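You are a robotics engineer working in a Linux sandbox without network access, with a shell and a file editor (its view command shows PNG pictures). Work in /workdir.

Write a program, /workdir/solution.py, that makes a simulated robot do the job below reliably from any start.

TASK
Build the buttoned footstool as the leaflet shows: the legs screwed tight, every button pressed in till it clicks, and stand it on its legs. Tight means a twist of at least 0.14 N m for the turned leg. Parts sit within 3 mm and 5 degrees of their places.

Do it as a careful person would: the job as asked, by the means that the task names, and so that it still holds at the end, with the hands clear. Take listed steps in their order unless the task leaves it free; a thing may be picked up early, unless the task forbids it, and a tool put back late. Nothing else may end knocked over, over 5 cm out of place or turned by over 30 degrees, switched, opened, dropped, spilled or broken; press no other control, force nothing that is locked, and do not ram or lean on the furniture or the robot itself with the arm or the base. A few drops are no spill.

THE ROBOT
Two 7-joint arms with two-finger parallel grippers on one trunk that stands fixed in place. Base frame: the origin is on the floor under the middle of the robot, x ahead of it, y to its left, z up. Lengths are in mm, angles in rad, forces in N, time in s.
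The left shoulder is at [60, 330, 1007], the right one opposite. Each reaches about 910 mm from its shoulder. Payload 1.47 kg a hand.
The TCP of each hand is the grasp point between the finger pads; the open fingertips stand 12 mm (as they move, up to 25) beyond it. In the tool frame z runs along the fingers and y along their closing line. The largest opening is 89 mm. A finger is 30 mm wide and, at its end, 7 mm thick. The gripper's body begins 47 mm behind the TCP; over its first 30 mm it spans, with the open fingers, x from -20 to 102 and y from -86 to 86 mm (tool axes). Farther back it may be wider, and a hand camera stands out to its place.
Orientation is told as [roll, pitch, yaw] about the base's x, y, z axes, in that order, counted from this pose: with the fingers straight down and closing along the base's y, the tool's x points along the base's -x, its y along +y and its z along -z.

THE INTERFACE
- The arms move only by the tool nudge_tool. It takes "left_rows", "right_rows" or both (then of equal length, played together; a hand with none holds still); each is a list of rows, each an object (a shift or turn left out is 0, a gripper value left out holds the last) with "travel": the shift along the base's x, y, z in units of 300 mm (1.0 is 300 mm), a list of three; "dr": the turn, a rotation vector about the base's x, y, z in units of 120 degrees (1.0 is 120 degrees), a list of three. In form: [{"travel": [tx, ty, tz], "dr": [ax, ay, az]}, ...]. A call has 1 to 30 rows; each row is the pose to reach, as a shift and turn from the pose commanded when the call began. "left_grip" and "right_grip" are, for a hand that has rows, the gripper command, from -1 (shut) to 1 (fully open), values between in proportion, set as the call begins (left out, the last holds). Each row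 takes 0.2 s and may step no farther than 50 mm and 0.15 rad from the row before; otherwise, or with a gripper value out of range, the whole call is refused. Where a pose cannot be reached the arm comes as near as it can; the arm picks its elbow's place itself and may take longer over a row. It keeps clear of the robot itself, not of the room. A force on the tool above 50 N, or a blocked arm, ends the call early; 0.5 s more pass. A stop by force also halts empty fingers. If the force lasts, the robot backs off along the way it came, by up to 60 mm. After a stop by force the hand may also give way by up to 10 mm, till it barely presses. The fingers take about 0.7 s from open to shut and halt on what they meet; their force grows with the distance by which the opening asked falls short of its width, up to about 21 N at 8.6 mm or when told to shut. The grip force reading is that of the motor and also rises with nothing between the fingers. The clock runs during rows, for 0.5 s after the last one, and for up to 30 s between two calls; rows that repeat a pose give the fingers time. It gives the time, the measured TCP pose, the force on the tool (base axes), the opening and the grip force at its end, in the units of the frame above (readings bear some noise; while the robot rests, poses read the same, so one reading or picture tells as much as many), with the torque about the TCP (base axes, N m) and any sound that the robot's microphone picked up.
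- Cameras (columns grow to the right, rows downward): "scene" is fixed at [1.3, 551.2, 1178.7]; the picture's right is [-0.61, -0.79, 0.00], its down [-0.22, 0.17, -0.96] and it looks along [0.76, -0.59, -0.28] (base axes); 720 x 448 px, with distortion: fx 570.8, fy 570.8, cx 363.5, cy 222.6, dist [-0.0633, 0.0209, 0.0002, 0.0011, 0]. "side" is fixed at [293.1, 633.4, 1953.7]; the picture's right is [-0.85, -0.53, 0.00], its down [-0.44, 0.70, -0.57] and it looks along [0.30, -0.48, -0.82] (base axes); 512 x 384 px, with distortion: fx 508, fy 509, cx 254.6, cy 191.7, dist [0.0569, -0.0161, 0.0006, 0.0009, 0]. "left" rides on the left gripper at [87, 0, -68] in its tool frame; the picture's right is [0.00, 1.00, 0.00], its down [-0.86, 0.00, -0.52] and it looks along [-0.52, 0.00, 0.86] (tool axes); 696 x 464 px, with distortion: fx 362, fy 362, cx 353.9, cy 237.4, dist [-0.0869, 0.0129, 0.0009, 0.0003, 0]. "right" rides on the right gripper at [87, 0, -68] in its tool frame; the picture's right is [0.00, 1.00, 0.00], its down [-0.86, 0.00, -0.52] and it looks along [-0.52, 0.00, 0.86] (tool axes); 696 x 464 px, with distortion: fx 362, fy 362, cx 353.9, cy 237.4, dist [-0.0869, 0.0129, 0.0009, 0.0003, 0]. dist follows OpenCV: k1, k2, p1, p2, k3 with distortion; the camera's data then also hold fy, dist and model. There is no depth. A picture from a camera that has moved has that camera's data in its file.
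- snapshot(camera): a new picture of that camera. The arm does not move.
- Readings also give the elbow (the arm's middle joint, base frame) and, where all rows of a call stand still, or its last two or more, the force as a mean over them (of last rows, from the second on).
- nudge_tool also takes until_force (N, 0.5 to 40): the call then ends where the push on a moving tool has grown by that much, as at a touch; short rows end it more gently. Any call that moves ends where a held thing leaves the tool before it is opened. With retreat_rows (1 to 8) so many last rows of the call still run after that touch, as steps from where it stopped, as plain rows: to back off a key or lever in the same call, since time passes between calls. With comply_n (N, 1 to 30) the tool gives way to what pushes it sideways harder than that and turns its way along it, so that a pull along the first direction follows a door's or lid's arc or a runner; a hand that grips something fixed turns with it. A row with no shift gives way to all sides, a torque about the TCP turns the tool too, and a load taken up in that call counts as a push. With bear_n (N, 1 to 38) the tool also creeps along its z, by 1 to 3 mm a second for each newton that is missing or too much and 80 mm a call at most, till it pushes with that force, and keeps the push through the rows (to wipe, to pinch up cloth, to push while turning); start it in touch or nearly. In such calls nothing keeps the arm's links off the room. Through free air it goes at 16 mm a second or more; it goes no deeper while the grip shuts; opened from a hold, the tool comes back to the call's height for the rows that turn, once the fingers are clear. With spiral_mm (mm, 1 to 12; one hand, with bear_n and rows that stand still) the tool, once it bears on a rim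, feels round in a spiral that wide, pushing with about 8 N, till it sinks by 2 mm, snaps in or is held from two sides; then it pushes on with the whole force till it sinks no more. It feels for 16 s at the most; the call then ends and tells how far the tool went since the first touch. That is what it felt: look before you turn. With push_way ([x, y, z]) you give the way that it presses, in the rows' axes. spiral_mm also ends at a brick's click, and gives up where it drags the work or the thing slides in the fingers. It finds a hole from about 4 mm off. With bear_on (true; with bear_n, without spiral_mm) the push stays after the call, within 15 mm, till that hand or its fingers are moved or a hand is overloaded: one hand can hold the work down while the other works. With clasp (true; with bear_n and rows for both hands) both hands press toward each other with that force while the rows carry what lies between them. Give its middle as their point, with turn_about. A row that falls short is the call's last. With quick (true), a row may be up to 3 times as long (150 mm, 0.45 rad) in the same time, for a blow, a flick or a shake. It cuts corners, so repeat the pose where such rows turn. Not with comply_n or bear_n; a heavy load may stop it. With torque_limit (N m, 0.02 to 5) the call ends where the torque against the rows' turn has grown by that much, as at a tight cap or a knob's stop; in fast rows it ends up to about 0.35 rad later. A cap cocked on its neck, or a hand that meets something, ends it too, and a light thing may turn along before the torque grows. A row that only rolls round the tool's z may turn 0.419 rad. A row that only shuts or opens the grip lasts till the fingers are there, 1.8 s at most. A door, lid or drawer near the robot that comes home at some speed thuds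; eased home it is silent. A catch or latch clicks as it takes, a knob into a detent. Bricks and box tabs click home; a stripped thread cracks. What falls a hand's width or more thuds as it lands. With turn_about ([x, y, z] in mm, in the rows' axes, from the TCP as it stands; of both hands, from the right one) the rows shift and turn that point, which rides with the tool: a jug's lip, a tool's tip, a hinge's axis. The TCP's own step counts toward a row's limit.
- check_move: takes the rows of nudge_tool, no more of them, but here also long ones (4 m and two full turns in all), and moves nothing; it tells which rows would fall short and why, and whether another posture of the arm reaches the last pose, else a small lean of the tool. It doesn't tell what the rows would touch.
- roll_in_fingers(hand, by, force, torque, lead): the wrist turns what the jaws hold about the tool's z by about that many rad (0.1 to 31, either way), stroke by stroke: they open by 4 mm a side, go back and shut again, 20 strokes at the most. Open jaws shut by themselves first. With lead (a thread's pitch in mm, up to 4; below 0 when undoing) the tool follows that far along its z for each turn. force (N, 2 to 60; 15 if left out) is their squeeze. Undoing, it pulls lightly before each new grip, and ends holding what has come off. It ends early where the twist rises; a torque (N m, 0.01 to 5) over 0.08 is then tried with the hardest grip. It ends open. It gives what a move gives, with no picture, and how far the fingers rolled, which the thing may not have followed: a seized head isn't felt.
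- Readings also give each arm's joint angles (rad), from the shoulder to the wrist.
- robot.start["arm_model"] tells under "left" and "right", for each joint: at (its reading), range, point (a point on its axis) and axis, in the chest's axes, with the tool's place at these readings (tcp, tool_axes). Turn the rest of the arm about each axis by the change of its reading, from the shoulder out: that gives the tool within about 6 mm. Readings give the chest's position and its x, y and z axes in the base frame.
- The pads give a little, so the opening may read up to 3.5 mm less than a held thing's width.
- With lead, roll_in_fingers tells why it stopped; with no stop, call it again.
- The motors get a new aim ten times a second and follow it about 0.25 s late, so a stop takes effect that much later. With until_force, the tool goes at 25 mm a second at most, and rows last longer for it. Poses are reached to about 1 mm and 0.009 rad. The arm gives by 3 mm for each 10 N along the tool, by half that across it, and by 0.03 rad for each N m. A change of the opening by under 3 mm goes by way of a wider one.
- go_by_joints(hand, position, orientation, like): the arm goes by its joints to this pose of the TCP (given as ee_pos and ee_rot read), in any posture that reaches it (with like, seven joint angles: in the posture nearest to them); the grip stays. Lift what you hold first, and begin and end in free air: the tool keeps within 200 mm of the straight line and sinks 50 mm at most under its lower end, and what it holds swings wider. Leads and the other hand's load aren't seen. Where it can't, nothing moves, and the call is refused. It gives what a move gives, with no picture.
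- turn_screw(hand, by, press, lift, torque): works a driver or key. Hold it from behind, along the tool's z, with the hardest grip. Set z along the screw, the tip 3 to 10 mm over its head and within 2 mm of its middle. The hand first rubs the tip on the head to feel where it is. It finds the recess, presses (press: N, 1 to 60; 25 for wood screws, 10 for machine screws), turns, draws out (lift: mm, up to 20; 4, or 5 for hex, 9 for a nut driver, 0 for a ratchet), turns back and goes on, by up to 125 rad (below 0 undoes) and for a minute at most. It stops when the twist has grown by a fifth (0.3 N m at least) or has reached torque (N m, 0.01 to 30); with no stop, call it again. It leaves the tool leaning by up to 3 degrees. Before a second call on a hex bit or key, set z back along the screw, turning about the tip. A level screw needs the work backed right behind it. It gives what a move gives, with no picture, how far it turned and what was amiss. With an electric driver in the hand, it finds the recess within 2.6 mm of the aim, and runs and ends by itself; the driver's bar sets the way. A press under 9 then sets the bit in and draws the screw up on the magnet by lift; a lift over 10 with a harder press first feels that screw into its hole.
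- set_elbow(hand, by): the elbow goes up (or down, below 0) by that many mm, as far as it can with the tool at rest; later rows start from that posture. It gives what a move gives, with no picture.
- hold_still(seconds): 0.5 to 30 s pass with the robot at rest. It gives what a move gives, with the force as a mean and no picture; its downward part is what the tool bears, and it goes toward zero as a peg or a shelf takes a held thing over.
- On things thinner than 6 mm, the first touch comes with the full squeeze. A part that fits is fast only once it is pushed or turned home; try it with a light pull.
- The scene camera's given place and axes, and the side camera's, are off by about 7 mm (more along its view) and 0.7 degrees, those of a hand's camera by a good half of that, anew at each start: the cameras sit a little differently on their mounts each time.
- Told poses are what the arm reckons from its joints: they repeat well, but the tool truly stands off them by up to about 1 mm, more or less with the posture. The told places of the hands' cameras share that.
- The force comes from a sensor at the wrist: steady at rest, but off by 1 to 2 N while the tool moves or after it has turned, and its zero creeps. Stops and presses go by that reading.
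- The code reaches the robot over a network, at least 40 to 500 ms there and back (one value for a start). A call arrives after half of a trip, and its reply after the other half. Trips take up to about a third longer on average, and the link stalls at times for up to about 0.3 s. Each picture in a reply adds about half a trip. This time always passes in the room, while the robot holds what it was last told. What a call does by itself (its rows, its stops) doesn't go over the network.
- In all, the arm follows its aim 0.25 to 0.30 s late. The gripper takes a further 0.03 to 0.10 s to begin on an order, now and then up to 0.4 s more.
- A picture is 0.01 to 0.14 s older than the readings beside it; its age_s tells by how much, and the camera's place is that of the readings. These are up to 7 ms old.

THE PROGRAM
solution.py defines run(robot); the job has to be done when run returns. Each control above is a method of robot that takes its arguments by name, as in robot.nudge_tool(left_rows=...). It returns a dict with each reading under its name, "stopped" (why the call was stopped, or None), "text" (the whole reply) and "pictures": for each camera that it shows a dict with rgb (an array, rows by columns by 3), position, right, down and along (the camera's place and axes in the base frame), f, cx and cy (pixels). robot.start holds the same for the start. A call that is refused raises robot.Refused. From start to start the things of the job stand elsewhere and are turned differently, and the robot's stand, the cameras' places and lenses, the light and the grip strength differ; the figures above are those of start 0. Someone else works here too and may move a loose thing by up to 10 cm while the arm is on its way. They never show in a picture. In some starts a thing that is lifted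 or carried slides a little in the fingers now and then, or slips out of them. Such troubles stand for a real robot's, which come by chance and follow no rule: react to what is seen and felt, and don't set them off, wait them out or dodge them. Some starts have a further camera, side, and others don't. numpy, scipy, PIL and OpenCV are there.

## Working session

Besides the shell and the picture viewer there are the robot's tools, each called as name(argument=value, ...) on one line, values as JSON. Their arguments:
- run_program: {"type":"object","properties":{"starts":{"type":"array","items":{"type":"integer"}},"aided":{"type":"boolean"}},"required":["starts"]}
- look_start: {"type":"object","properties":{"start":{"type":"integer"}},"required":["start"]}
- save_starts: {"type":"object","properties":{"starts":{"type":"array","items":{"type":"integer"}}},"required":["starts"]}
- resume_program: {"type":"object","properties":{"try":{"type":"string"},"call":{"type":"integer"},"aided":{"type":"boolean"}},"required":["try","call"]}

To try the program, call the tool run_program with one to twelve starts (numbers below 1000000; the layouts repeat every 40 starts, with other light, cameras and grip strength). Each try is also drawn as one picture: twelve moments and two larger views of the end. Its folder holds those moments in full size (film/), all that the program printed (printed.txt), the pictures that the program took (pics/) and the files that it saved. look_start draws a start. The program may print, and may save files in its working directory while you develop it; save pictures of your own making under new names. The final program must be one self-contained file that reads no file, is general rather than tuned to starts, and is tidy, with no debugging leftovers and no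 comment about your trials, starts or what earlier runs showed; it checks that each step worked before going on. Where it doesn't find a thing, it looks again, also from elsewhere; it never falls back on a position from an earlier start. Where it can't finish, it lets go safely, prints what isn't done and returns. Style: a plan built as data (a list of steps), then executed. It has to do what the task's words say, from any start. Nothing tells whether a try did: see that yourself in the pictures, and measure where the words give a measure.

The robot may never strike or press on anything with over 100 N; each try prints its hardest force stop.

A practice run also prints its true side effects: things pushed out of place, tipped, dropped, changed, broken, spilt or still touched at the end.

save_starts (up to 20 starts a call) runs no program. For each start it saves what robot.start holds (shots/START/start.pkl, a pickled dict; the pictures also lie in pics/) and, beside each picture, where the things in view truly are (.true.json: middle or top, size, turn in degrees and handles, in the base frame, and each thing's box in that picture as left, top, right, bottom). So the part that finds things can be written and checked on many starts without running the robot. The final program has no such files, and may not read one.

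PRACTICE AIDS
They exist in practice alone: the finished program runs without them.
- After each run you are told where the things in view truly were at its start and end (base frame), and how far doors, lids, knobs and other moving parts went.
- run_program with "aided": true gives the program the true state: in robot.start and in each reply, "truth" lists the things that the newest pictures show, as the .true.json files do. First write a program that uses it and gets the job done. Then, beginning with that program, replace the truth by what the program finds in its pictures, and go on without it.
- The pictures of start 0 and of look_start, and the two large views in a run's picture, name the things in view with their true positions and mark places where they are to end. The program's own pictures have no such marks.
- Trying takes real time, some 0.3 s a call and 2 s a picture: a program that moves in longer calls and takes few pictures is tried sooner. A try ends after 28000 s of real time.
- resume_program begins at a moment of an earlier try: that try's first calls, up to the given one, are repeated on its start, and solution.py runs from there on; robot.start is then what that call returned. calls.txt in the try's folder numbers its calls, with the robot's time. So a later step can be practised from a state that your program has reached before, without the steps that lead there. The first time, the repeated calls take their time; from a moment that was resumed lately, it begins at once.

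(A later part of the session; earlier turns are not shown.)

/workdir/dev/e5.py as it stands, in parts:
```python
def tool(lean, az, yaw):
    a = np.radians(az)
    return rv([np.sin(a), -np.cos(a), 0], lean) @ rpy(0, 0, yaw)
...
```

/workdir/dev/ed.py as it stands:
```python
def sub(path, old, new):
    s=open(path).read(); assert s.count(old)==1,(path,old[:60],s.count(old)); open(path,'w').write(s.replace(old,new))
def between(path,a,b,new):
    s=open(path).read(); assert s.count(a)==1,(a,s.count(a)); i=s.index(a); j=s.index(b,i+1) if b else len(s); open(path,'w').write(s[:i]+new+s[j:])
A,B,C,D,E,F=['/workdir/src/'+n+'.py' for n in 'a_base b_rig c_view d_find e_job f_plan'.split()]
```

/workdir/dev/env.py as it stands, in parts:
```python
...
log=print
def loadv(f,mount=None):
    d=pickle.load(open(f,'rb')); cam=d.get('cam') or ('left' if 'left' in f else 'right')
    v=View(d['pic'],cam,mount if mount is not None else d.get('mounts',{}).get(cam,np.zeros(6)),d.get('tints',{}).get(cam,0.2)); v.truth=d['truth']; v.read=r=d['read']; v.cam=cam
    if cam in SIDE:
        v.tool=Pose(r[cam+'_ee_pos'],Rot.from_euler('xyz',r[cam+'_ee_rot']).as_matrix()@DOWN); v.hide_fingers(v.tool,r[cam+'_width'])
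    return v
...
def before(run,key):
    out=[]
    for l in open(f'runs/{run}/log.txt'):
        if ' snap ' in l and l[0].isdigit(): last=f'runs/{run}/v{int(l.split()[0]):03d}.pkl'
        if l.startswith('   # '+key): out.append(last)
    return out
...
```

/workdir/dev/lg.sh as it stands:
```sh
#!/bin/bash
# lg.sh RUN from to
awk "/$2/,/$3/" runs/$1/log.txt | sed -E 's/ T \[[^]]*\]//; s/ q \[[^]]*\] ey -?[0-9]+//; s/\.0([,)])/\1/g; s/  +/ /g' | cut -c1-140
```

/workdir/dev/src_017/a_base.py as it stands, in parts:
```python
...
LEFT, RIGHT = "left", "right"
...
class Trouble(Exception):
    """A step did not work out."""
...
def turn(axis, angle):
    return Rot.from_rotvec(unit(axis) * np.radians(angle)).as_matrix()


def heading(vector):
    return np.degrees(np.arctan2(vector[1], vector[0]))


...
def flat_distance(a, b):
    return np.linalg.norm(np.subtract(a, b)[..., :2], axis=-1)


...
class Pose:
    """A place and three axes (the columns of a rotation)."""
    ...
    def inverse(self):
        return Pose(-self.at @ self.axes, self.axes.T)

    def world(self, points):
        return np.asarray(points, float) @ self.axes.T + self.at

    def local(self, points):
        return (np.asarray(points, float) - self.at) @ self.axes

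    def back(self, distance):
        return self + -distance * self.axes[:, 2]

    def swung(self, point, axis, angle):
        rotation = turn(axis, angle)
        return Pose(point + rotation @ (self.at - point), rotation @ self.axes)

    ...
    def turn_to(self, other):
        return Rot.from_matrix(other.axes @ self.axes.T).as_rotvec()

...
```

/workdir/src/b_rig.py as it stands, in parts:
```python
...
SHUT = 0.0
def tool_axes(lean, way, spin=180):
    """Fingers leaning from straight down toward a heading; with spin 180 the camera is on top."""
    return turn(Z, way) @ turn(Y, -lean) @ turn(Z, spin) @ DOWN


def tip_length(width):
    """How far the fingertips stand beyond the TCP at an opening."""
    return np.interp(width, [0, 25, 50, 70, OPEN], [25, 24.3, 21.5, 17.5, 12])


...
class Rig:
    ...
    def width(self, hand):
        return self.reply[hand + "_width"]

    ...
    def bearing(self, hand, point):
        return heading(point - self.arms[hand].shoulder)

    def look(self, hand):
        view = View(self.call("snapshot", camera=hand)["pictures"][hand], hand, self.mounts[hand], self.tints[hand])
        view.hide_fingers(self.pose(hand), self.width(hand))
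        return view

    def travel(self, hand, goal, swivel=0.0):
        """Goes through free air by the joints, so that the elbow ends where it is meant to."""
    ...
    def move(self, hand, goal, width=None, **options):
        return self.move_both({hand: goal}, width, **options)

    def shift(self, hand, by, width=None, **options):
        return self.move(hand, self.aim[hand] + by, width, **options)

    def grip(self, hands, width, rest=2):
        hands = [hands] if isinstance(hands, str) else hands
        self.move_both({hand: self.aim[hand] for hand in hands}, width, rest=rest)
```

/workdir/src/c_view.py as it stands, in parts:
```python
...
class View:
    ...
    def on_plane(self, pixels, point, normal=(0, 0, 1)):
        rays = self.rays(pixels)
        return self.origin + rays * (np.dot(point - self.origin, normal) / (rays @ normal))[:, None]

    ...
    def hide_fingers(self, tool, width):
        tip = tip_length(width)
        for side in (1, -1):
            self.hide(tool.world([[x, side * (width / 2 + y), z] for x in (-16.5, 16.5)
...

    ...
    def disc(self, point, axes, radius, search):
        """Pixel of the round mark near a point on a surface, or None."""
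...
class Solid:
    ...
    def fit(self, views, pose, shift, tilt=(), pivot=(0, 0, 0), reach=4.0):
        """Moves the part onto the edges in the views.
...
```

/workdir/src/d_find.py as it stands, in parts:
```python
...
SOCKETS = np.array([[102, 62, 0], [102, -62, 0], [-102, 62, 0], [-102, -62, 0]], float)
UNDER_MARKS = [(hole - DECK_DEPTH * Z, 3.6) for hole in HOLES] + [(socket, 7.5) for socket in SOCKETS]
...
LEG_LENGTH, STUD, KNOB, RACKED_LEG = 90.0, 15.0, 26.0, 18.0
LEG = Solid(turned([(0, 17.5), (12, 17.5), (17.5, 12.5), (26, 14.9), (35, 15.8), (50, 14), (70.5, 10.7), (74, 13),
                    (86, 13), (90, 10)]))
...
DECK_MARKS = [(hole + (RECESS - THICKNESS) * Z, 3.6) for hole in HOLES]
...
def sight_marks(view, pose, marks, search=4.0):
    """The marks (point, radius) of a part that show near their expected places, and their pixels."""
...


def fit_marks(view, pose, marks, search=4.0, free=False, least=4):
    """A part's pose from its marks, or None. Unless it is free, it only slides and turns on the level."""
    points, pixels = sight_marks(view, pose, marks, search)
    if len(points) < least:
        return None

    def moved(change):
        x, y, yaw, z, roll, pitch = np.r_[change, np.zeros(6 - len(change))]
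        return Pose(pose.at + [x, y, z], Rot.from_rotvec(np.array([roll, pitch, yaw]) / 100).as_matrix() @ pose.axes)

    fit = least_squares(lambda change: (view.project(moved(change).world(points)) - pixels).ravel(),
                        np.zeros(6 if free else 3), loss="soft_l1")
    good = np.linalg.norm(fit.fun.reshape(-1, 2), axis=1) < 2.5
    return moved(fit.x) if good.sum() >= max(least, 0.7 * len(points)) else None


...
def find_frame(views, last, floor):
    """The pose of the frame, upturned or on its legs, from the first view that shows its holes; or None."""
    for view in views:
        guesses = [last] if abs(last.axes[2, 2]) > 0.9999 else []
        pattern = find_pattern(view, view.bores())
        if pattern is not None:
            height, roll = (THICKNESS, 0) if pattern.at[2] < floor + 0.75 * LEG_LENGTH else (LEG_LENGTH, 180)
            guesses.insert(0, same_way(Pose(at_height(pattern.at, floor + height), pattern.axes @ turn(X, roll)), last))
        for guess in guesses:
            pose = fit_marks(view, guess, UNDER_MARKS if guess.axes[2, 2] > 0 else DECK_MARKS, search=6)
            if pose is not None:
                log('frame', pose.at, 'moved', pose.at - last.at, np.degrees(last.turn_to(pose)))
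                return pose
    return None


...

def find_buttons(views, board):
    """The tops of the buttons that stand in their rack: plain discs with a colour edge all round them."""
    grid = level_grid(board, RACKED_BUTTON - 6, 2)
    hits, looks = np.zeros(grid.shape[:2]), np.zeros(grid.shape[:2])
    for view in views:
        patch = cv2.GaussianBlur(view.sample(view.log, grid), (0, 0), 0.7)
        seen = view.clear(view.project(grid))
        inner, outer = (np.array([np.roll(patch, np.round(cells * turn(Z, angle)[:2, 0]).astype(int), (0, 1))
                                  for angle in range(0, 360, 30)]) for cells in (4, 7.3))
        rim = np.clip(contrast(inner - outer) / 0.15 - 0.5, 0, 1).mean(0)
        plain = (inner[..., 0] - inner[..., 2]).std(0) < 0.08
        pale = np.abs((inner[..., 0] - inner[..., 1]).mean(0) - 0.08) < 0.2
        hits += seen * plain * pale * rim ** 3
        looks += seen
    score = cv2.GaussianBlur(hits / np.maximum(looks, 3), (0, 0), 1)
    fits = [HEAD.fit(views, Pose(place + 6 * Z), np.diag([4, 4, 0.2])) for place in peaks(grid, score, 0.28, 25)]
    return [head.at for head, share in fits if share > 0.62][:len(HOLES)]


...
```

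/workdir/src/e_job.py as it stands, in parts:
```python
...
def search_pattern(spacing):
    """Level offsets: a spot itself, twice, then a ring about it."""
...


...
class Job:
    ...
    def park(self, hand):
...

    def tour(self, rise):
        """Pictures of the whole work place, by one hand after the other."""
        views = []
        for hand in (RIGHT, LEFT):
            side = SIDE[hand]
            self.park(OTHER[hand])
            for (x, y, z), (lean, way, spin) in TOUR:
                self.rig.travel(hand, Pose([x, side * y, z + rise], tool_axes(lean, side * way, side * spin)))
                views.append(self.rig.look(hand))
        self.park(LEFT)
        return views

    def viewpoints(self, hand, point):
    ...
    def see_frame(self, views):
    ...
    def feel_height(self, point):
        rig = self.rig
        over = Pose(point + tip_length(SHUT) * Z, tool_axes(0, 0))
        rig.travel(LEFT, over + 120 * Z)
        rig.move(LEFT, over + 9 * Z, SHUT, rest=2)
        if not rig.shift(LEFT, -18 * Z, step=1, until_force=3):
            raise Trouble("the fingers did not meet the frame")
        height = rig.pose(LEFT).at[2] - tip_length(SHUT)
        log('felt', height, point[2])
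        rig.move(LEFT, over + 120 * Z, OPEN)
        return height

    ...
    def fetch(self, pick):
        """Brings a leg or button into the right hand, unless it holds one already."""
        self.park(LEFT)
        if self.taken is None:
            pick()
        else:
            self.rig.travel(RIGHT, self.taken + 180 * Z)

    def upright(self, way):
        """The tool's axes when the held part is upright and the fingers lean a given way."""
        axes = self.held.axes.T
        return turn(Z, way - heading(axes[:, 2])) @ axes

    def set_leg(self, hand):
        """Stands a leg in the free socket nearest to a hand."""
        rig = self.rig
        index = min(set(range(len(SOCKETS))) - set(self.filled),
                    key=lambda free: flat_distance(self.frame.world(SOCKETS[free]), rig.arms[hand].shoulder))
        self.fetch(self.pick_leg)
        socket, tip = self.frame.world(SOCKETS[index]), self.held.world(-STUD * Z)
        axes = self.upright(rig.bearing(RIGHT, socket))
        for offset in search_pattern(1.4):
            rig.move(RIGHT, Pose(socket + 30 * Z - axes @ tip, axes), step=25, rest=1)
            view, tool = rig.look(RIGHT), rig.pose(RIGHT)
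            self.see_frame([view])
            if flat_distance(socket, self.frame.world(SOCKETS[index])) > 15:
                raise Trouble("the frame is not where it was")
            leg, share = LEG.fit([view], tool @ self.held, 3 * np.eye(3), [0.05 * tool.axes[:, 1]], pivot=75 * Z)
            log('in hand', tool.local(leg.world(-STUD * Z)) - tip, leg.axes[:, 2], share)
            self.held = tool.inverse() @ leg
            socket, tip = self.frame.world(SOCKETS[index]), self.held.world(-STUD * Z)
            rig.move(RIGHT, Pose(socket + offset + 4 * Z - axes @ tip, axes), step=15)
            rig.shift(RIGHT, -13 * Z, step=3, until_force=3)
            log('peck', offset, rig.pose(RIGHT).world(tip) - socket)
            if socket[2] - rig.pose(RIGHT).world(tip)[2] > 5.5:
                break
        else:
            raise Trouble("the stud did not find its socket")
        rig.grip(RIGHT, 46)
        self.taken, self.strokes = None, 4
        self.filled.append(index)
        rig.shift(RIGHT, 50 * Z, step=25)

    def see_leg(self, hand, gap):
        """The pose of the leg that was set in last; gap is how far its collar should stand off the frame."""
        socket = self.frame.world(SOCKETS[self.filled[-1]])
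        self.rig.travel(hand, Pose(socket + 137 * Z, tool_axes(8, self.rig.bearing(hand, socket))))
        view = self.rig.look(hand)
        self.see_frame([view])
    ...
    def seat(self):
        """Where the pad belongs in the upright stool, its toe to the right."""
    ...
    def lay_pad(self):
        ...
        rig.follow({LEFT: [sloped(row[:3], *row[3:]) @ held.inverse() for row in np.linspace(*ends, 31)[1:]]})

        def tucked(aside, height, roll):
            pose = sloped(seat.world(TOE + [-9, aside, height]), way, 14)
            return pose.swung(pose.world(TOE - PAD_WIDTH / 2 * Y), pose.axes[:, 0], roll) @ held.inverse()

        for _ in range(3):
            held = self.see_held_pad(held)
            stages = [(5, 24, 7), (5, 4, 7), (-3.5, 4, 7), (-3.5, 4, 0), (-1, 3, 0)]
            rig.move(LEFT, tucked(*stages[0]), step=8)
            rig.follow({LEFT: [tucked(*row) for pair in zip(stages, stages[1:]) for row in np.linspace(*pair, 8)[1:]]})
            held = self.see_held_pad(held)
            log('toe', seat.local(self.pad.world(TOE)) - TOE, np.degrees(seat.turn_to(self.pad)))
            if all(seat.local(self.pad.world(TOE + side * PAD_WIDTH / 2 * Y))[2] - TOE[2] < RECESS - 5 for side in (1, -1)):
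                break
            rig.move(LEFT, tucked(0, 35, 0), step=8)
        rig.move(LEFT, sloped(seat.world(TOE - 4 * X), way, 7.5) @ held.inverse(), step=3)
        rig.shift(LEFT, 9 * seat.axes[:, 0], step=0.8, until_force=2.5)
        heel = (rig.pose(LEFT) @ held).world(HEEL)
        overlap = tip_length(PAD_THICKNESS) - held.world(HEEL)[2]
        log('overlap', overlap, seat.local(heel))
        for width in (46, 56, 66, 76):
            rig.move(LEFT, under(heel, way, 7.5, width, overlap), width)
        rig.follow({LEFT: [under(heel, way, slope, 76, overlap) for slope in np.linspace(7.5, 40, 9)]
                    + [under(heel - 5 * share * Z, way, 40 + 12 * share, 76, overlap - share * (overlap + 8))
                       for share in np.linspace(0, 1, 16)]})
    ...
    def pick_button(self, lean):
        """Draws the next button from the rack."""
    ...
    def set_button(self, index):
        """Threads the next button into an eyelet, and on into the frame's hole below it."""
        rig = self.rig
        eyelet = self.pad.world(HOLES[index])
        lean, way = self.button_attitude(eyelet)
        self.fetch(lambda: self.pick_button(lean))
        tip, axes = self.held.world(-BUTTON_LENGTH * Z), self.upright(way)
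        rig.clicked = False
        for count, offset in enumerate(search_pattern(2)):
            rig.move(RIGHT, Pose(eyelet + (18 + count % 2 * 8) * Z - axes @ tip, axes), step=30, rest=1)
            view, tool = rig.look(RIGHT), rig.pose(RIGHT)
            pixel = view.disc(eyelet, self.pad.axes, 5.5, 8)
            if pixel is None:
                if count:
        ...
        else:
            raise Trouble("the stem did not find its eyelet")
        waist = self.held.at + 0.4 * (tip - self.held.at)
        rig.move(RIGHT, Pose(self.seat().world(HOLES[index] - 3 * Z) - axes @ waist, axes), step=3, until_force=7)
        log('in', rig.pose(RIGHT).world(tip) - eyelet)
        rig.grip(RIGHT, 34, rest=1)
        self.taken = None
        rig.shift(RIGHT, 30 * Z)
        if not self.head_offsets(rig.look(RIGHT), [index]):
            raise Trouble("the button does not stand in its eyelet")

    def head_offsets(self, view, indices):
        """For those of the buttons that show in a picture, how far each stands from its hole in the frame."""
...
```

View /workdir/my/drops.png

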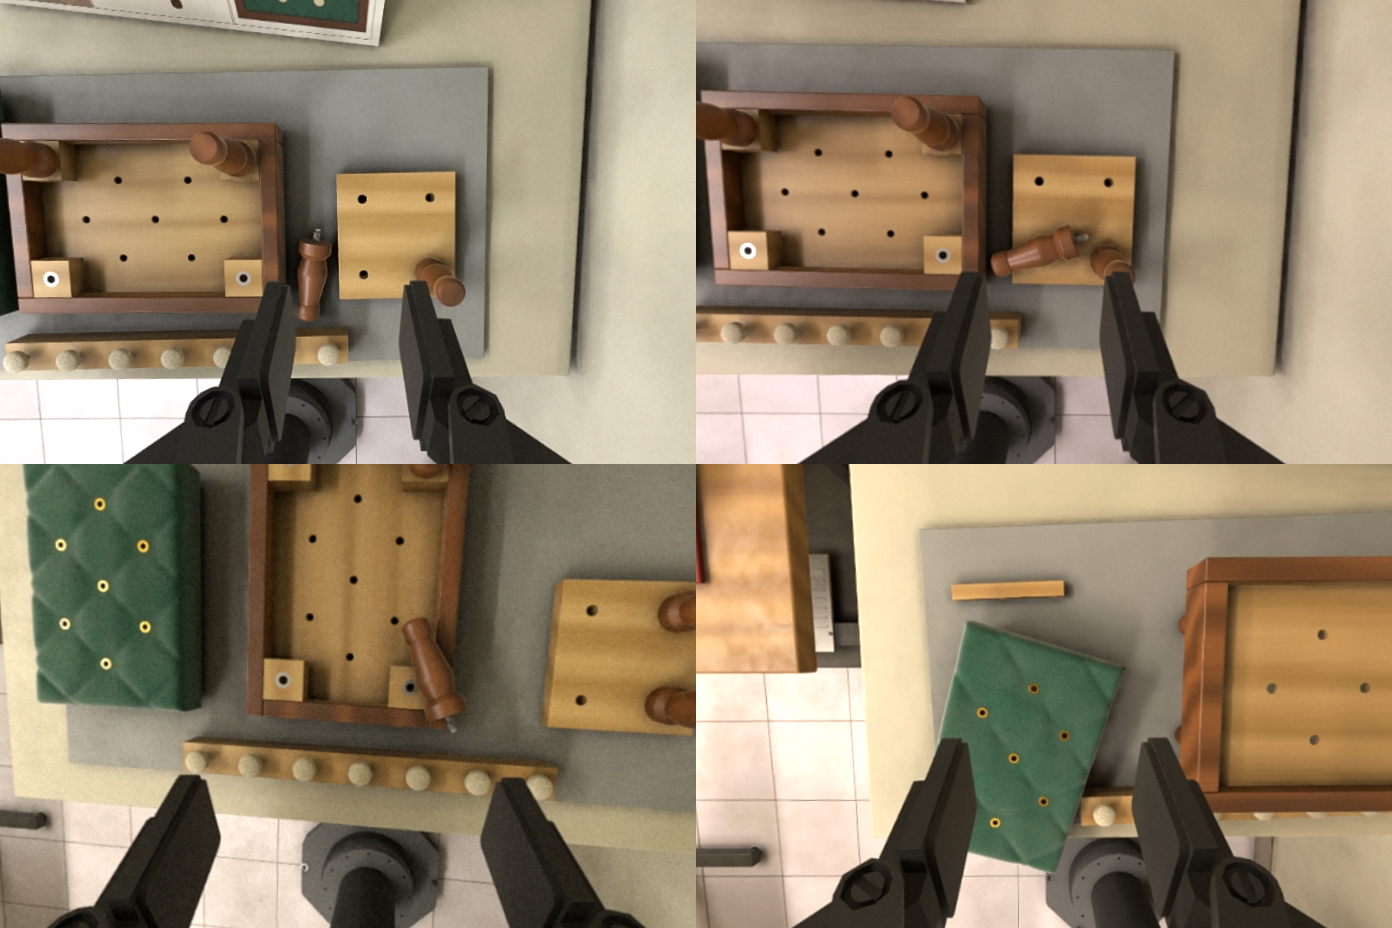

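```bash
cd /workdir && cp -r src dev/src_020
dev/lg.sh 020_start18 'STEP 4' 'TROUBLE' | grep -v '^[0-9]* go_by' | head -36; dev/lg.sh 020_start19 'STEP 0' 'STEP 12' | grep -E 'in hand|peck|STEP|TROU' | head -40; dev/lg.sh 020_start19 'STEP 12' 'TROUBLE' | tail -n +12 | head -14
```

```text
 # === STEP 4 set the second leg in call 79 t 171.9 cpu 8
82 nudge R t 178.0 [668.2, -224.4, 911.7] F [0.1, -0.1, 0.2] w 50.4 g 0.0
83 snap right
84 nudge R t 179.8 [669.4, -224.2, 866.7] F [0, 0.2, 0.0] w 50.4 g 0.1
85 nudge R t 181.6 [669.1, -224.3, 866.4] F [-0.1, 0.1, 0.2] w 26.4 g 28.4
86 nudge R t 183.6 [668.7, -224.5, 929.1] F [-0.1, -0.1, -0.3] w 25.6 g 27.5
87 nudge R t 186.0 [674.7, -59.2, 933.5] F [0.2, -0.4, -0.2] w 25.6 g 28.4
88 snap right
 TRUE turned leg (676, -59, 866) -75.0 179 [814, 919.0]
 # frame [779.68 1.32 808.3 ] moved [-0.04 0. 0. ] [0. 0. 0.05]
 # in hand [ 5.47 -0.87 1.63] [-0.04 -0.02 1. ] 0.53
89 nudge R t 187.6 [674.7, -60.3, 928.0] F [0.9, 0.8, 19.6] w 25.6 g 28.1
90 nudge R t 189.0 [675.9, -60.2, 927.7] F [0, 0, 0.6] w 25.6 g 27.6
 ! stopped in row 3 (right hand): touch
 # peck [0. 0. 0.] [ 8.22 4.04 24.42]
91 nudge R t 190.2 [670.4, -63.1, 933.3] F [0, 0.2, -0.8] w 25.6 g 28.0
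92 snap right
 TRUE turned leg (669, -63, 867) -75.0 177 [814, 920.0]
 # frame [779.54 1.37 808.3 ] moved [-0.14 0.06 0. ] [0. 0. 0.03]
 # in hand [-5.53 0.04 0.44] [ 0.01 -0. 1. ] 0.62
93 nudge R t 191.9 [679.5, -58.5, 926.6] F [2, 0.9, 16.5] w 25.6 g 27.8
94 nudge R t 193.3 [679.7, -57.7, 926.7] F [-0.5, -0.1, 1.0] w 25.2 g 27.9
 ! stopped in row 3 (right hand): touch
 # peck [0. 0. 0.] [ 7.28 4.01 21.37]
95 nudge R t 194.6 [675.1, -61.3, 934.5] F [-0.2, 0.2, -0.7] w 25.2 g 28.4
96 snap right
 TRUE turned leg (668, -64, 870) -75.0 170 [815, 925.0]
 # frame [779.44 1.28 808.3 ] moved [-0.1 -0.09 0. ] [ 0. 0. -0.06]
 # in hand [-0.86 0.74 -1.21] [0.01 0. 1. ] 0.38
97 nudge R t 196.3 [681.3, -58.1, 923.9] F [3, 1.4, 15.4] w 25.2 g 27.9
98 nudge R t 197.7 [682.7, -57.4, 923.4] F [0.2, 0, 0.5] w 25.2 g 27.9
 ! stopped in row 3 (right hand): touch
 # peck [1.4 0. 0. ] [10. 3.6 19.01]
99 nudge R t 199.1 [675.5, -60.2, 934.5] F [-0.2, -0.1, -0.2] w 25.2 g 27.9
100 snap right
 TRUE turned leg (663, -65, 872) -75.0 163 [815, 928.0]
 # === STEP 0 find the parts call 0 t 0.0 cpu 0
 # === STEP 1 set the first leg in call 27 t 44.6 cpu 6
 # in hand [ 0.48 0.42 -0.19] [0. 0. 1.] 0.95
 # peck [0. 0. 0.] [-0.32 -0.49 -9.59]
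 # === STEP 2 screw the first leg tight call 40 t 67.5 cpu 6
 # === STEP 3 slide the frame a quarter round call 66 t 135.6 cpu 6
 # === STEP 4 set the second leg in call 79 t 165.3 cpu 7
 # in hand [0.67 0.3 2.63] [0. 0. 1.] 0.7
 # peck [0. 0. 0.] [ 0.33 -0.36 0.09]
 # TROUBLE Trouble('the frame was not found') ['go', 'set_leg', 'see_frame']
 # === STEP 4 set the second leg in call 117 t 224.1 cpu 10
 # in hand [-8.46 -0.17 1.35] [0.1 0.05 0.99] 0.8
 # peck [0. 0. 0.] [ 0.54 0.26 -2.52]
 # in hand [0.64 0.01 1.32] [0.09 0.03 1. ] 0.9
 # peck [0. 0. 0.] [-0.41 0.08 5.07]
 # in hand [-1.27 0.13 0.08] [0.09 0.05 0.99] 0.93
 # peck [1.4 0. 0. ] [ 1.77 -0.4 -3.94]
 # in hand [ 0.15 -1.01 -0.18] [0.09 0.04 1. ] 0.86
 # peck [0.7 1.21 0. ] [ 0.94 1.46 -3.76]
 # in hand [-0.32 1. 0.44] [0.1 0.04 0.99] 0.97
 # peck [-0.7 1.21 0. ] [-0.76 1.56 4.38]
 # in hand [-1.16 -0.16 -0.23] [0.1 0.04 0.99] 0.96
 # peck [-1.4 0. 0. ] [-1.49 0.67 4.26]
 # in hand [-1.39 0.18 -0.64] [0.11 0.06 0.99] 0.97
 # peck [-0.7 -1.21 0. ] [-0.37 -2.17 4.33]
 # in hand [-1.4 0.07 -0.21] [0.12 0.05 0.99] 0.96
 # peck [ 0.7 -1.21 0. ] [-0.05 -1.01 -4.03]
 # TROUBLE Trouble('the stud did not find its socket') ['go', 'set_leg']
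 # === STEP 4 set the second leg in call 176 t 304.2 cpu 14
 # in hand [ 5.83 -0.79 0.97] [-0.05 -0.02 1. ] 0.85
 # peck [0. 0. 0.] [ 1.18 0.03 -3.41]
 # in hand [ 2.38 0.11 -0.14] [-0.06 -0.03 1. ] 0.86
 # peck [0. 0. 0.] [-0.94 -0.33 -4.99]
 # in hand [ 3.94 -0.24 -0.94] [-0.1 -0.05 0.99] 0.87
 # peck [1.4 0. 0. ] [ 1.23 0.89 -3.87]
 # in hand [ 0.4 0.5 -0.83] [-0.1 -0.05 0.99] 0.94
 # peck [0.7 1.21 0. ] [ 1.19 0.56 -2.83]
 # in hand [-0.29 0.19 0.21] [-0.1 -0.05 0.99] 0.98
 # peck [-0.7 1.21 0. ] [ 0.19 1.03 -3.34]
 # in hand [ 0.7 -0.1 0.21] [-0.1 -0.05 0.99] 0.97
418 nudge L t 773.5 [736.4, 253.6, 986.0] F [-0.9, 0, -0.4] w 79.5 g 0.4
419 nudge L t 775.5 [747.8, 254.5, 970.6] F [-0.5, -0.4, -0.5] w 79.5 g 0.3
420 nudge L t 777.0 [740.8, 253.8, 969.5] F [-0.6, 0, -0.7] w 68.0 g 0.5
421 nudge L t 778.5 [735, 254, 967.2] F [-0.1, 0.1, -0.9] w 56.0 g 0.0
422 nudge L t 779.9 [729, 253.1, 965.4] F [-0.2, 0.4, -0.7] w 44.0 g 0.3
423 nudge L t 781.1 [725.6, 252.8, 964.5] F [-0.8, -0.4, 1.5] w 36.1 g 27.7
424 nudge L t 785.0 [725.4, 253.2, 1113.9] F [-0.1, -0.2, -2.2] w 36.7 g 27.7
425 snap right
 TRUE stool pad (782, 261, 989) 1.0 68 [869, 1108.0]
 TRUE covered button (562, 155, 794) -88.0 3 [768, 820.0]
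 TRUE covered button (564, 100, 794) -88.0 3 [768, 820.0]
 TRUE covered button (566, 44, 794) -88.0 3 [768, 820.0]
 TRUE covered button (568, -12, 794) -88.0 3 [768, 820.0]
 TRUE covered button (570, -68, 794) -88.0 3 [768, 820.0]
```

```bash
cd /workdir && cat > dev/t15.py <<'E'
exec(open('dev/env.py').read())
def find_held_leg(view, tool, held):
    last, hinge = tool @ held, tool.axes[:, 1]
    freedom = dict(shift=(tool.axes * [4, 1, 4]).T, tilt=[0.1 * hinge], pivot=80 * Z)
    fits = [LEG.fit([view], last.swung(last.world(80 * Z), hinge, tilt) + -slide * Z, reach=6, **freedom)
            for slide in (0, 9, 18, 27) for tilt in (0, 10, -10, 20, -20)]
    return LEG.fit([view], max(fits, key=lambda fit: fit[1])[0], **freedom), sorted([f[1] for f in fits])[::-1]
ims=[]
for run in ('020_start18','020_start19','020_start1','020_start9','020_start14'):
    fs=before(run,'in hand')
    for f in fs[:9]:
        v=loadv(f); axes=tool_axes(15,0); held=Pose(75*Z,axes).back(6).inverse()
        t=time.time(); (leg,sh),al=find_held_leg(v,v.tool,held)
        tr=[x for x in v.truth if 'leg' in x['name'] and flat_distance(x['centre'],leg.at)<40]
        l0,s0=LEG.fit([v], v.tool @ held, 3 * np.eye(3), [0.05 * v.tool.axes[:, 1]], pivot=75 * Z)
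        print(f[9:], (v.tool@held).local(leg.world(-15*Z))+15*Z, 'old',(v.tool@held).local(l0.world(-15*Z))+15*Z,'tilt %.1f'%np.degrees(np.arccos(leg.axes[2,2])), '%.2f'%sh, np.sum(np.array(al)>sh-0.04), [(leg.world(37.5*Z)-x['centre'],180-x['tilt']) for x in tr], '%.1fs'%(time.time()-t))
E
python3 dev/t15.py
```

```text
start18/v036.pkl [-0.23 -0.39  1.6 ] old [-0.32 -0.38  0.67] tilt 1.1 0.98 2 [(array([ 1.39, -0.27,  1.09]), 0)] 0.6s
start18/v088.pkl [-44.81   0.1  -14.98] old [ 5.45  0.75 -0.03] tilt 26.3 0.94 0 [(array([-18.63,  -7.97,   3.4 ]), 1)] 0.7s
start18/v092.pkl [-44.98   0.57 -12.55] old [ 0.18  0.63 -2.11] tilt 27.0 0.97 0 [(array([-16.28,  -7.21,   4.51]), 3)] 0.7s
start18/v096.pkl [-20.7    0.54 -20.12] old [-0.58 -0.24 -0.62] tilt 11.7 0.84 1 [(array([-0.54, -0.14, -0.06]), 10)] 0.6s
start18/v100.pkl [-30.63   0.46 -12.92] old [-1.09 -1.69 -0.46] tilt 18.8 0.96 2 [(array([1.51, 0.12, 3.42]), 17)] 0.7s
start18/v104.pkl [-41.17   0.02  -4.77] old [-2.5  -0.34 -0.65] tilt 26.4 0.94 3 [(array([3.14, 1.59, 6.34]), 24)] 0.7s
start18/v108.pkl [-41.09  -0.53  10.44] old [-3.47 -0.19 -0.96] tilt 26.4 0.71 1 [(array([ 7.48,  1.91, 18.85]), 30)] 0.7s
start18/v112.pkl [-40.99  -0.47  10.53] old [-5.15 -0.3  -0.79] tilt 26.2 0.74 0 [(array([ 7.47,  2.83, 18.83]), 31)] 0.7s
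start18/v116.pkl [-41.02  -0.27  10.48] old [-4.96 -0.86 -0.32] tilt 26.1 0.72 1 [(array([ 8.51,  2.98, 19.08]), 32)] 0.7s
start19/v036.pkl [ 0.38 -0.39  2.16] old [ 0.27 -0.61  0.39] tilt 1.1 0.94 4 [(array([ 1.48, -0.36,  0.76]), 0)] 0.7s
start19/v088.pkl [-49.5    0.25   6.01] old [ 0.69 -0.02 -2.31] tilt 32.0 0.94 5 [] 0.7s
start19/v121.pkl [-48.99   0.13   5.62] old [-4.7   0.53 -0.79] tilt 31.6 0.97 2 [(array([-15.72,  -7.07,   8.84]), 4)] 0.7s
start19/v125.pkl [-49.02   0.38   4.58] old [-3.09  0.5  -0.63] tilt 31.5 0.99 2 [(array([-16.45,  -7.29,   7.6 ]), 3)] 0.7s
start19/v129.pkl [-48.86   0.28   4.89] old [-4.33  0.62 -0.66] tilt 31.4 0.97 3 [(array([-15.  ,  -6.88,   8.63]), 4)] 0.8s
start19/v133.pkl [-49.39   1.09   5.65] old [-3.85  1.74  0.33] tilt 31.8 0.94 4 [(array([-15.24,  -7.53,   9.  ]), 4)] 0.9s
start19/v137.pkl [-49.3    0.43   5.61] old [-4.37  0.39 -0.6 ] tilt 32.1 0.99 4 [(array([-15.9 ,  -7.14,   8.8 ]), 4)] 0.7s
start19/v141.pkl [-49.52   0.61   5.99] old [-5.48  0.59 -0.52] tilt 31.8 0.97 1 [(array([-14.78,  -7.31,   8.37]), 4)] 0.7s
start19/v145.pkl [-10.63  -0.33 -10.47] old [-6.84  0.41 -0.29] tilt 5.9 0.94 6 [(array([ 0.23, -0.52,  0.23]), 5)] 0.7s
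start1/v036.pkl [-43.23  -0.61  15.84] old [ 2.01 -0.15 -0.35] tilt 30.1 1.00 1 [(array([-16.42,  -7.96,   8.81]), 0)] 0.7s
start1/v088.pkl [ 0.32 -0.79  3.26] old [ 0.17 -0.8   1.43] tilt 0.8 0.93 1 [(array([ 1.4 , -0.49,  1.66]), 0)] 0.7s
start1/v140.pkl [ 0.97 -0.56  1.68] old [ 0.89 -0.49  0.41] tilt 0.4 0.90 2 [(array([ 1.84, -0.4 ,  1.38]), 0)] 0.7s
start1/v180.pkl [ 1.32 -0.03 -0.11] old [ 1.32 -0.04  0.01] tilt 0.3 0.84 1 [(array([-0.23, -0.51, -0.52]), 1)] 0.7s
start9/v036.pkl [0.39 0.17 2.16] old [0.31 0.08 0.9 ] tilt 1.2 0.91 2 [(array([0.35, 0.28, 1.15]), 0)] 0.7s
start9/v088.pkl [ 0.69 -0.39  2.2 ] old [ 0.63 -0.4   0.94] tilt 0.7 0.92 2 [(array([-0.12,  0.35,  1.4 ]), 0)] 0.8s
start9/v140.pkl [0.2  0.01 1.84] old [ 0.14 -0.02  1.05] tilt 0.8 0.97 3 [(array([0.8 , 0.34, 0.94]), 0)] 0.9s
start9/v180.pkl [-0.39 -0.18 -0.55] old [-0.33 -0.16  0.1 ] tilt 0.4 0.90 0 [(array([-0.35, -0.48, -0.74]), 0)] 0.8s
start14/v036.pkl [0.48 0.66 2.67] old [0.37 0.61 0.91] tilt 1.0 0.97 3 [(array([1.91, 0.86, 0.66]), 0)] 0.7s
start14/v088.pkl [-47.07   0.02  15.07] old [ 0.31 -0.03  0.53] tilt 30.8 1.00 1 [(array([-17.5 ,  -7.84,   6.93]), 0)] 0.6s
start14/v140.pkl [ 0.59 -0.02  2.68] old [ 0.47 -0.04  1.18] tilt 0.6 0.91 1 [(array([1.68, 1.35, 0.58]), 0)] 0.7s
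start14/v180.pkl [0.26 0.32 0.08] old [0.33 0.3  1.02] tilt 0.8 0.95 2 [(array([ 0.33,  0.5 , -1.81]), 0)] 0.8s
```

```bash
cd /workdir && python3 - <<'E'
exec(open('dev/env.py').read())
ims=[cv2.resize(np.clip(loadv(f'runs/{f}.pkl').rgb[...,::-1],0,255).astype(np.uint8),None,fx=.6,fy=.6) for f in ('020_start1/v036','020_start18/v088','020_start18/v104')]
cv2.imwrite('my/held.png',np.hstack(ims))
E
```

```text
(no output)
```

View /workdir/my/held.png

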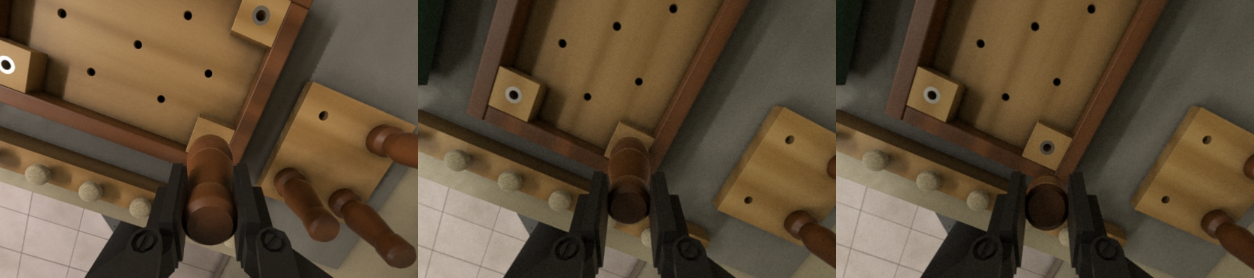

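```bash
cd /workdir && cat > /tmp/e.py <<'E'
exec(open('dev/ed.py').read())
between(D,'        for guess in guesses:\n','    return None\n\n\ndef find_frame_on_side','''        tries = [(guess, UNDER_MARKS if guess.axes[2, 2] > 0 else DECK_MARKS, 6) for guess in guesses]
        if tries:
            pose = fit_marks(view, *max(tries, key=lambda one: len(sight_marks(view, *one)[0])), least=5)
            if pose is not None:
                log('frame', pose.at, 'moved', pose.at - last.at, np.degrees(last.turn_to(pose)))
                return pose
''')
sub(D,'''def find_buttons(views, board):''','''def find_held_leg(side, own, last, tool):
    """The pose of a held leg, which may have slid or swung in the fingers, from a side view and the hand's own."""
    freedom = dict(shift=(tool.axes * [3, 1, 3]).T, tilt=[0.08 * tool.axes[:, 1], 0.01 * tool.axes[:, 0]], pivot=80 * Z)
    fits = [LEG.fit([side], last.swung(last.world(80 * Z), tool.axes[:, 1], tilt) + -slide * Z, reach=7, **freedom)
            for slide in (0, 9, 18, 27) for tilt in (0, 10, -10, 20, -20, 30, -30)]
    fits = [LEG.fit([side, own], leg, **freedom) for leg, _ in sorted(fits, key=lambda fit: -fit[1])[:3]]
    leg, share = max(fits, key=lambda fit: fit[1])
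    log('in hand', last.local(leg.world(-STUD * Z)) + STUD * Z, leg.axes[:, 2], share)
    return leg if share > 0.5 else last


def find_buttons(views, board):''')
sub(E,"height = rig.pose(LEFT).at[2] - tip_length(SHUT)\n","height = rig.pose(LEFT).at[2] - tip_length(SHUT) + 0.8\n")
sub(E,'''        if not self.head_offsets(rig.look(RIGHT), [index]):
            raise Trouble("the button does not stand in its eyelet")
''','')
sub(E,"(-3.5, 4, 7), (-3.5, 4, 0)","(-2.8, 4, 7), (-2.8, 4, 0)")
sub(E,"rig.shift(LEFT, 9 * seat.axes[:, 0], step=0.8, until_force=2.5)","rig.shift(LEFT, 6.5 * seat.axes[:, 0], step=0.8, until_force=2)")
sub(E,'''        self.park(LEFT)
        if self.taken is None:
            pick()''','''        if self.taken is None:
            pick()''')
sub(E,'''        self.fetch(lambda: self.pick_button(lean))''','''        self.park(LEFT)
        self.fetch(lambda: self.pick_button(lean))''')
between(E,'    def upright(self, way):','        rig.grip(RIGHT, 46)','''    def upright(self, way):
        """The tool's axes when the held part is upright and the fingers lean a given way."""
        axes = self.held.axes.T
        ahead = np.cross(axes[:, 1], Z) * np.sign(self.taken.axes[2, 0])
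        return turn(Z, way - heading(ahead)) @ axes

    def see_held_leg(self, index):
        """Looks at the held leg and its socket with both hands."""
        rig = self.rig
        own, side, tool = rig.look(RIGHT), rig.look(LEFT), rig.pose(RIGHT)
        side.hide_fingers(tool, rig.width(RIGHT))
        self.see_frame([own, side])
        socket = self.frame.world(SOCKETS[index])
        pixel = side.disc(socket, self.frame.axes, 7.5, 4)
        if pixel is not None:
            log('side off', socket - side.on_plane(pixel[None], socket)[0])
            side.origin += socket - side.on_plane(pixel[None], socket)[0]
        self.held = tool.inverse() @ find_held_leg(side, own, tool @ self.held, tool)

    def set_leg(self, hand):
        """Stands a leg in the free socket nearest to a hand."""
        rig = self.rig
        index = min(set(range(len(SOCKETS))) - set(self.filled),
                    key=lambda free: flat_distance(self.frame.world(SOCKETS[free]), rig.arms[hand].shoulder))
        socket = self.frame.world(SOCKETS[index])
        way = rig.bearing(RIGHT, socket)

        def stud_at(offset):
            axes = self.upright(way)
            return Pose(self.frame.world(SOCKETS[index]) + offset - axes @ self.held.world(-STUD * Z), axes)

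        watch = tool_axes(32, way - 85, 0)
        rig.travel(LEFT, Pose(socket + 55 * Z - watch @ [-35, 0, 225], watch))
        self.fetch(self.pick_leg)
        for offset in search_pattern(1.4):
            rig.move(RIGHT, stud_at(30 * Z), step=25, rest=1)
            self.see_held_leg(index)
            if flat_distance(socket, self.frame.world(SOCKETS[index])) > 15:
                raise Trouble("the frame is not where it was")
            if np.linalg.norm(stud_at(30 * Z).at - rig.aim[RIGHT].at) > 5:
                rig.move(RIGHT, stud_at(30 * Z), step=10, rest=1)
                self.see_held_leg(index)
            rig.move(RIGHT, stud_at(offset + 5 * Z), step=15)
            rig.shift(RIGHT, -14 * Z, step=2, until_force=2.5)
            depth = -self.frame.local((rig.pose(RIGHT) @ self.held).world(-STUD * Z))[2]
            log('peck', offset, (rig.pose(RIGHT) @ self.held).world(-STUD * Z) - self.frame.world(SOCKETS[index]))
            if depth > 6:
                break
        else:
            raise Trouble("the stud did not find its socket")
''')
E
python3 /tmp/e.py && python3 - <<'E'
exec(open('dev/env.py').read())
for sp in (180,0):
    a=tool_axes(15,20,sp); print(sp,a[2,0],heading(np.cross(a[:,1],Z)*np.sign(a[2,0])))
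E
dev/lg.sh 020_start19 'STEP 12' 'TROUBLE' | tail -n 7; grep -E '^(41[3-9]|42[0-9]|43[0-9]) ' runs/020_start19/log.txt | sed -E 's/ F .* q / q /' | head -14; grep -n 'STEP 12' runs/020_start{1,9}/log.txt; awk '/STEP 12/,/STEP 13/' runs/020_start1/log.txt | grep -v TRUE | sed -E 's/ F .* q / q /' | tail -n +14 | head -24
```

```text
180 0.2588190451025207 -160.00000000000003
0 -0.2588190451025207 -160.00000000000003
 # TROUBLE Trouble('no finger fits under the pad') ['go', 'fit_pad', 'lay_pad', 'pick_pad']
 # === STEP 12 lay the pad in call 507 t 913.9 cpu 31
508 go_by R t 918.2 [666.7, -105.8, 1095.5] F [-0.5, 0.3, -1.1] w 54.9 g 0.1
509 go_by L t 920.2 [566.3, 262.8, 971.4] F [-0.3, 0.1, -0.3] w 52.1 g 0.0
510 snap left
 # pad [624.64 249.05 812.1 ] -16.24 [513.25 282.87 765.79]
 # TROUBLE Trouble('no finger fits under the pad') ['go', 'fit_pad', 'lay_pad', 'pick_pad']
413 snap left
414 go_by L t 761.6 [628.3, 249.7, 898.3] q [0.4, 0.2, -0.4, 2.3, -0.8, 0.0, 2.5] ey 303
415 nudge L t 763.5 [628.0, 249.5, 814.5] q [0.8, 0.5, -0.7, 2.3, -0.8, -0.3, 2.6] ey 233
416 nudge L t 766.0 [628.4, 249.4, 808.3] q [0.8, 0.5, -0.8, 2.3, -0.7, -0.3, 2.6] ey 228
417 nudge L t 767.8 [640.2, 249.4, 809.2] q [0.7, 0.6, -0.7, 2.2, -0.8, -0.3, 2.6] ey 236
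418 nudge L t 773.5 [736.4, 253.6, 986.0] q [0.1, 0.3, 0.0, 1.8, -0.3, 0.3, 2.0] ey 317
419 nudge L t 775.5 [747.8, 254.5, 970.6] q [0.0, 0.4, 0.1, 1.8, -0.4, 0.3, 2.0] ey 320
420 nudge L t 777.0 [740.8, 253.8, 969.5] q [0.0, 0.4, 0.1, 1.8, -0.4, 0.3, 2.0] ey 320
421 nudge L t 778.5 [735.0, 254.0, 967.2] q [0.0, 0.4, 0.1, 1.9, -0.4, 0.3, 2.0] ey 320
422 nudge L t 779.9 [729.0, 253.1, 965.4] q [0.0, 0.3, 0.1, 1.9, -0.4, 0.3, 2.1] ey 319
423 nudge L t 781.1 [725.6, 252.8, 964.5] q [0.1, 0.3, 0.0, 1.9, -0.4, 0.3, 2.1] ey 318
424 nudge L t 785.0 [725.4, 253.2, 1113.9] q [0.0, 0.2, 0.1, 1.6, -0.2, 0.7, 1.9] ey 320
425 snap right
426 nudge L t 788.1 [659.9, 207.5, 1087.4] q [-0.0, -0.0, 0.2, 2.1, 0.6, 0.3, 0.8] ey 319
runs/020_start1/log.txt:351:   # === STEP 12 lay the pad in call 239 t 495.8 cpu 10
runs/020_start9/log.txt:349:   # === STEP 12 lay the pad in call 239 t 580.8 cpu 10
249 nudge L t 517.2 [762.5, 267.9, 970.1] q [0.2, 0.4, -0.1, 1.8, -0.1, 0.3, 1.7] ey 302
250 nudge L t 518.5 [757.0, 267.9, 969.0] q [0.2, 0.4, -0.1, 1.8, -0.1, 0.3, 1.7] ey 302
251 nudge L t 519.8 [750.7, 267.5, 966.7] q [0.2, 0.4, -0.1, 1.8, -0.1, 0.3, 1.7] ey 302
252 nudge L t 521.0 [747.3, 267.7, 965.5] q [0.2, 0.4, -0.1, 1.8, -0.1, 0.2, 1.8] ey 302
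253 nudge L t 524.5 [746.6, 267.7, 1114.5] q [0.2, 0.3, -0.1, 1.6, -0.1, 0.7, 1.7] ey 309
254 snap right
   # frame [712.79 -30.6  858.52] moved [-0.41 -0.48  0.  ] [-0.   -0.   -0.03]
255 nudge L t 531.3 [713.7, 85.3, 994.6] q [-0.1, 0.8, 0.2, 1.3, 1.3, 1.4, -0.4] ey 340
256 snap right
   # pad in hand [ 0.6   1.53 -0.87] [-0.74  0.02  0.17]
257 nudge L t 532.2 [714.3, 81.9, 994.8] q [-0.1, 0.8, 0.2, 1.2, 1.2, 1.4, -0.6] ey 339
258 nudge L t 538.4 [711.6, 84.6, 964.4] q [-0.1, 0.8, 0.2, 1.3, 1.2, 1.4, -0.5] ey 340
259 snap right
   # pad in hand [-0.1   0.16  0.2 ] [ 0.12  0.   -0.03]
   # toe [-9.44 -1.56  2.65] [14.09 -0.   -0.17]
260 nudge L t 541.1 [712.6, 86.3, 935.2] q [-0.1, 0.9, 0.2, 1.2, 1.3, 1.4, -0.6] ey 350
261 nudge L t 543.3 [712.9, 83.8, 935.3] q [-0.1, 0.9, 0.2, 1.2, 1.3, 1.4, -0.6] ey 349
      ! stopped in row 8 (left hand): touch
   # overlap 25.1 [-119.18    0.54   -4.71]
262 nudge L t 544.6 [714.2, 82.9, 938.9] q [-0.1, 0.9, 0.2, 1.2, 1.3, 1.4, -0.6] ey 349
263 nudge L t 545.4 [714.1, 80.9, 942.8] q [-0.1, 0.9, 0.2, 1.3, 1.3, 1.4, -0.6] ey 348
264 nudge L t 546.7 [714.2, 78.4, 947.1] q [-0.1, 0.9, 0.2, 1.3, 1.3, 1.4, -0.6] ey 347
265 nudge L t 547.5 [714.2, 75.3, 951.3] q [-0.1, 0.9, 0.2, 1.3, 1.3, 1.4, -0.6] ey 346
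266 nudge L t 553.1 [714.0, 72.8, 952.8] q [0.2, 0.8, -0.1, 1.1, 0.8, 1.2, -0.1] ey 279
```

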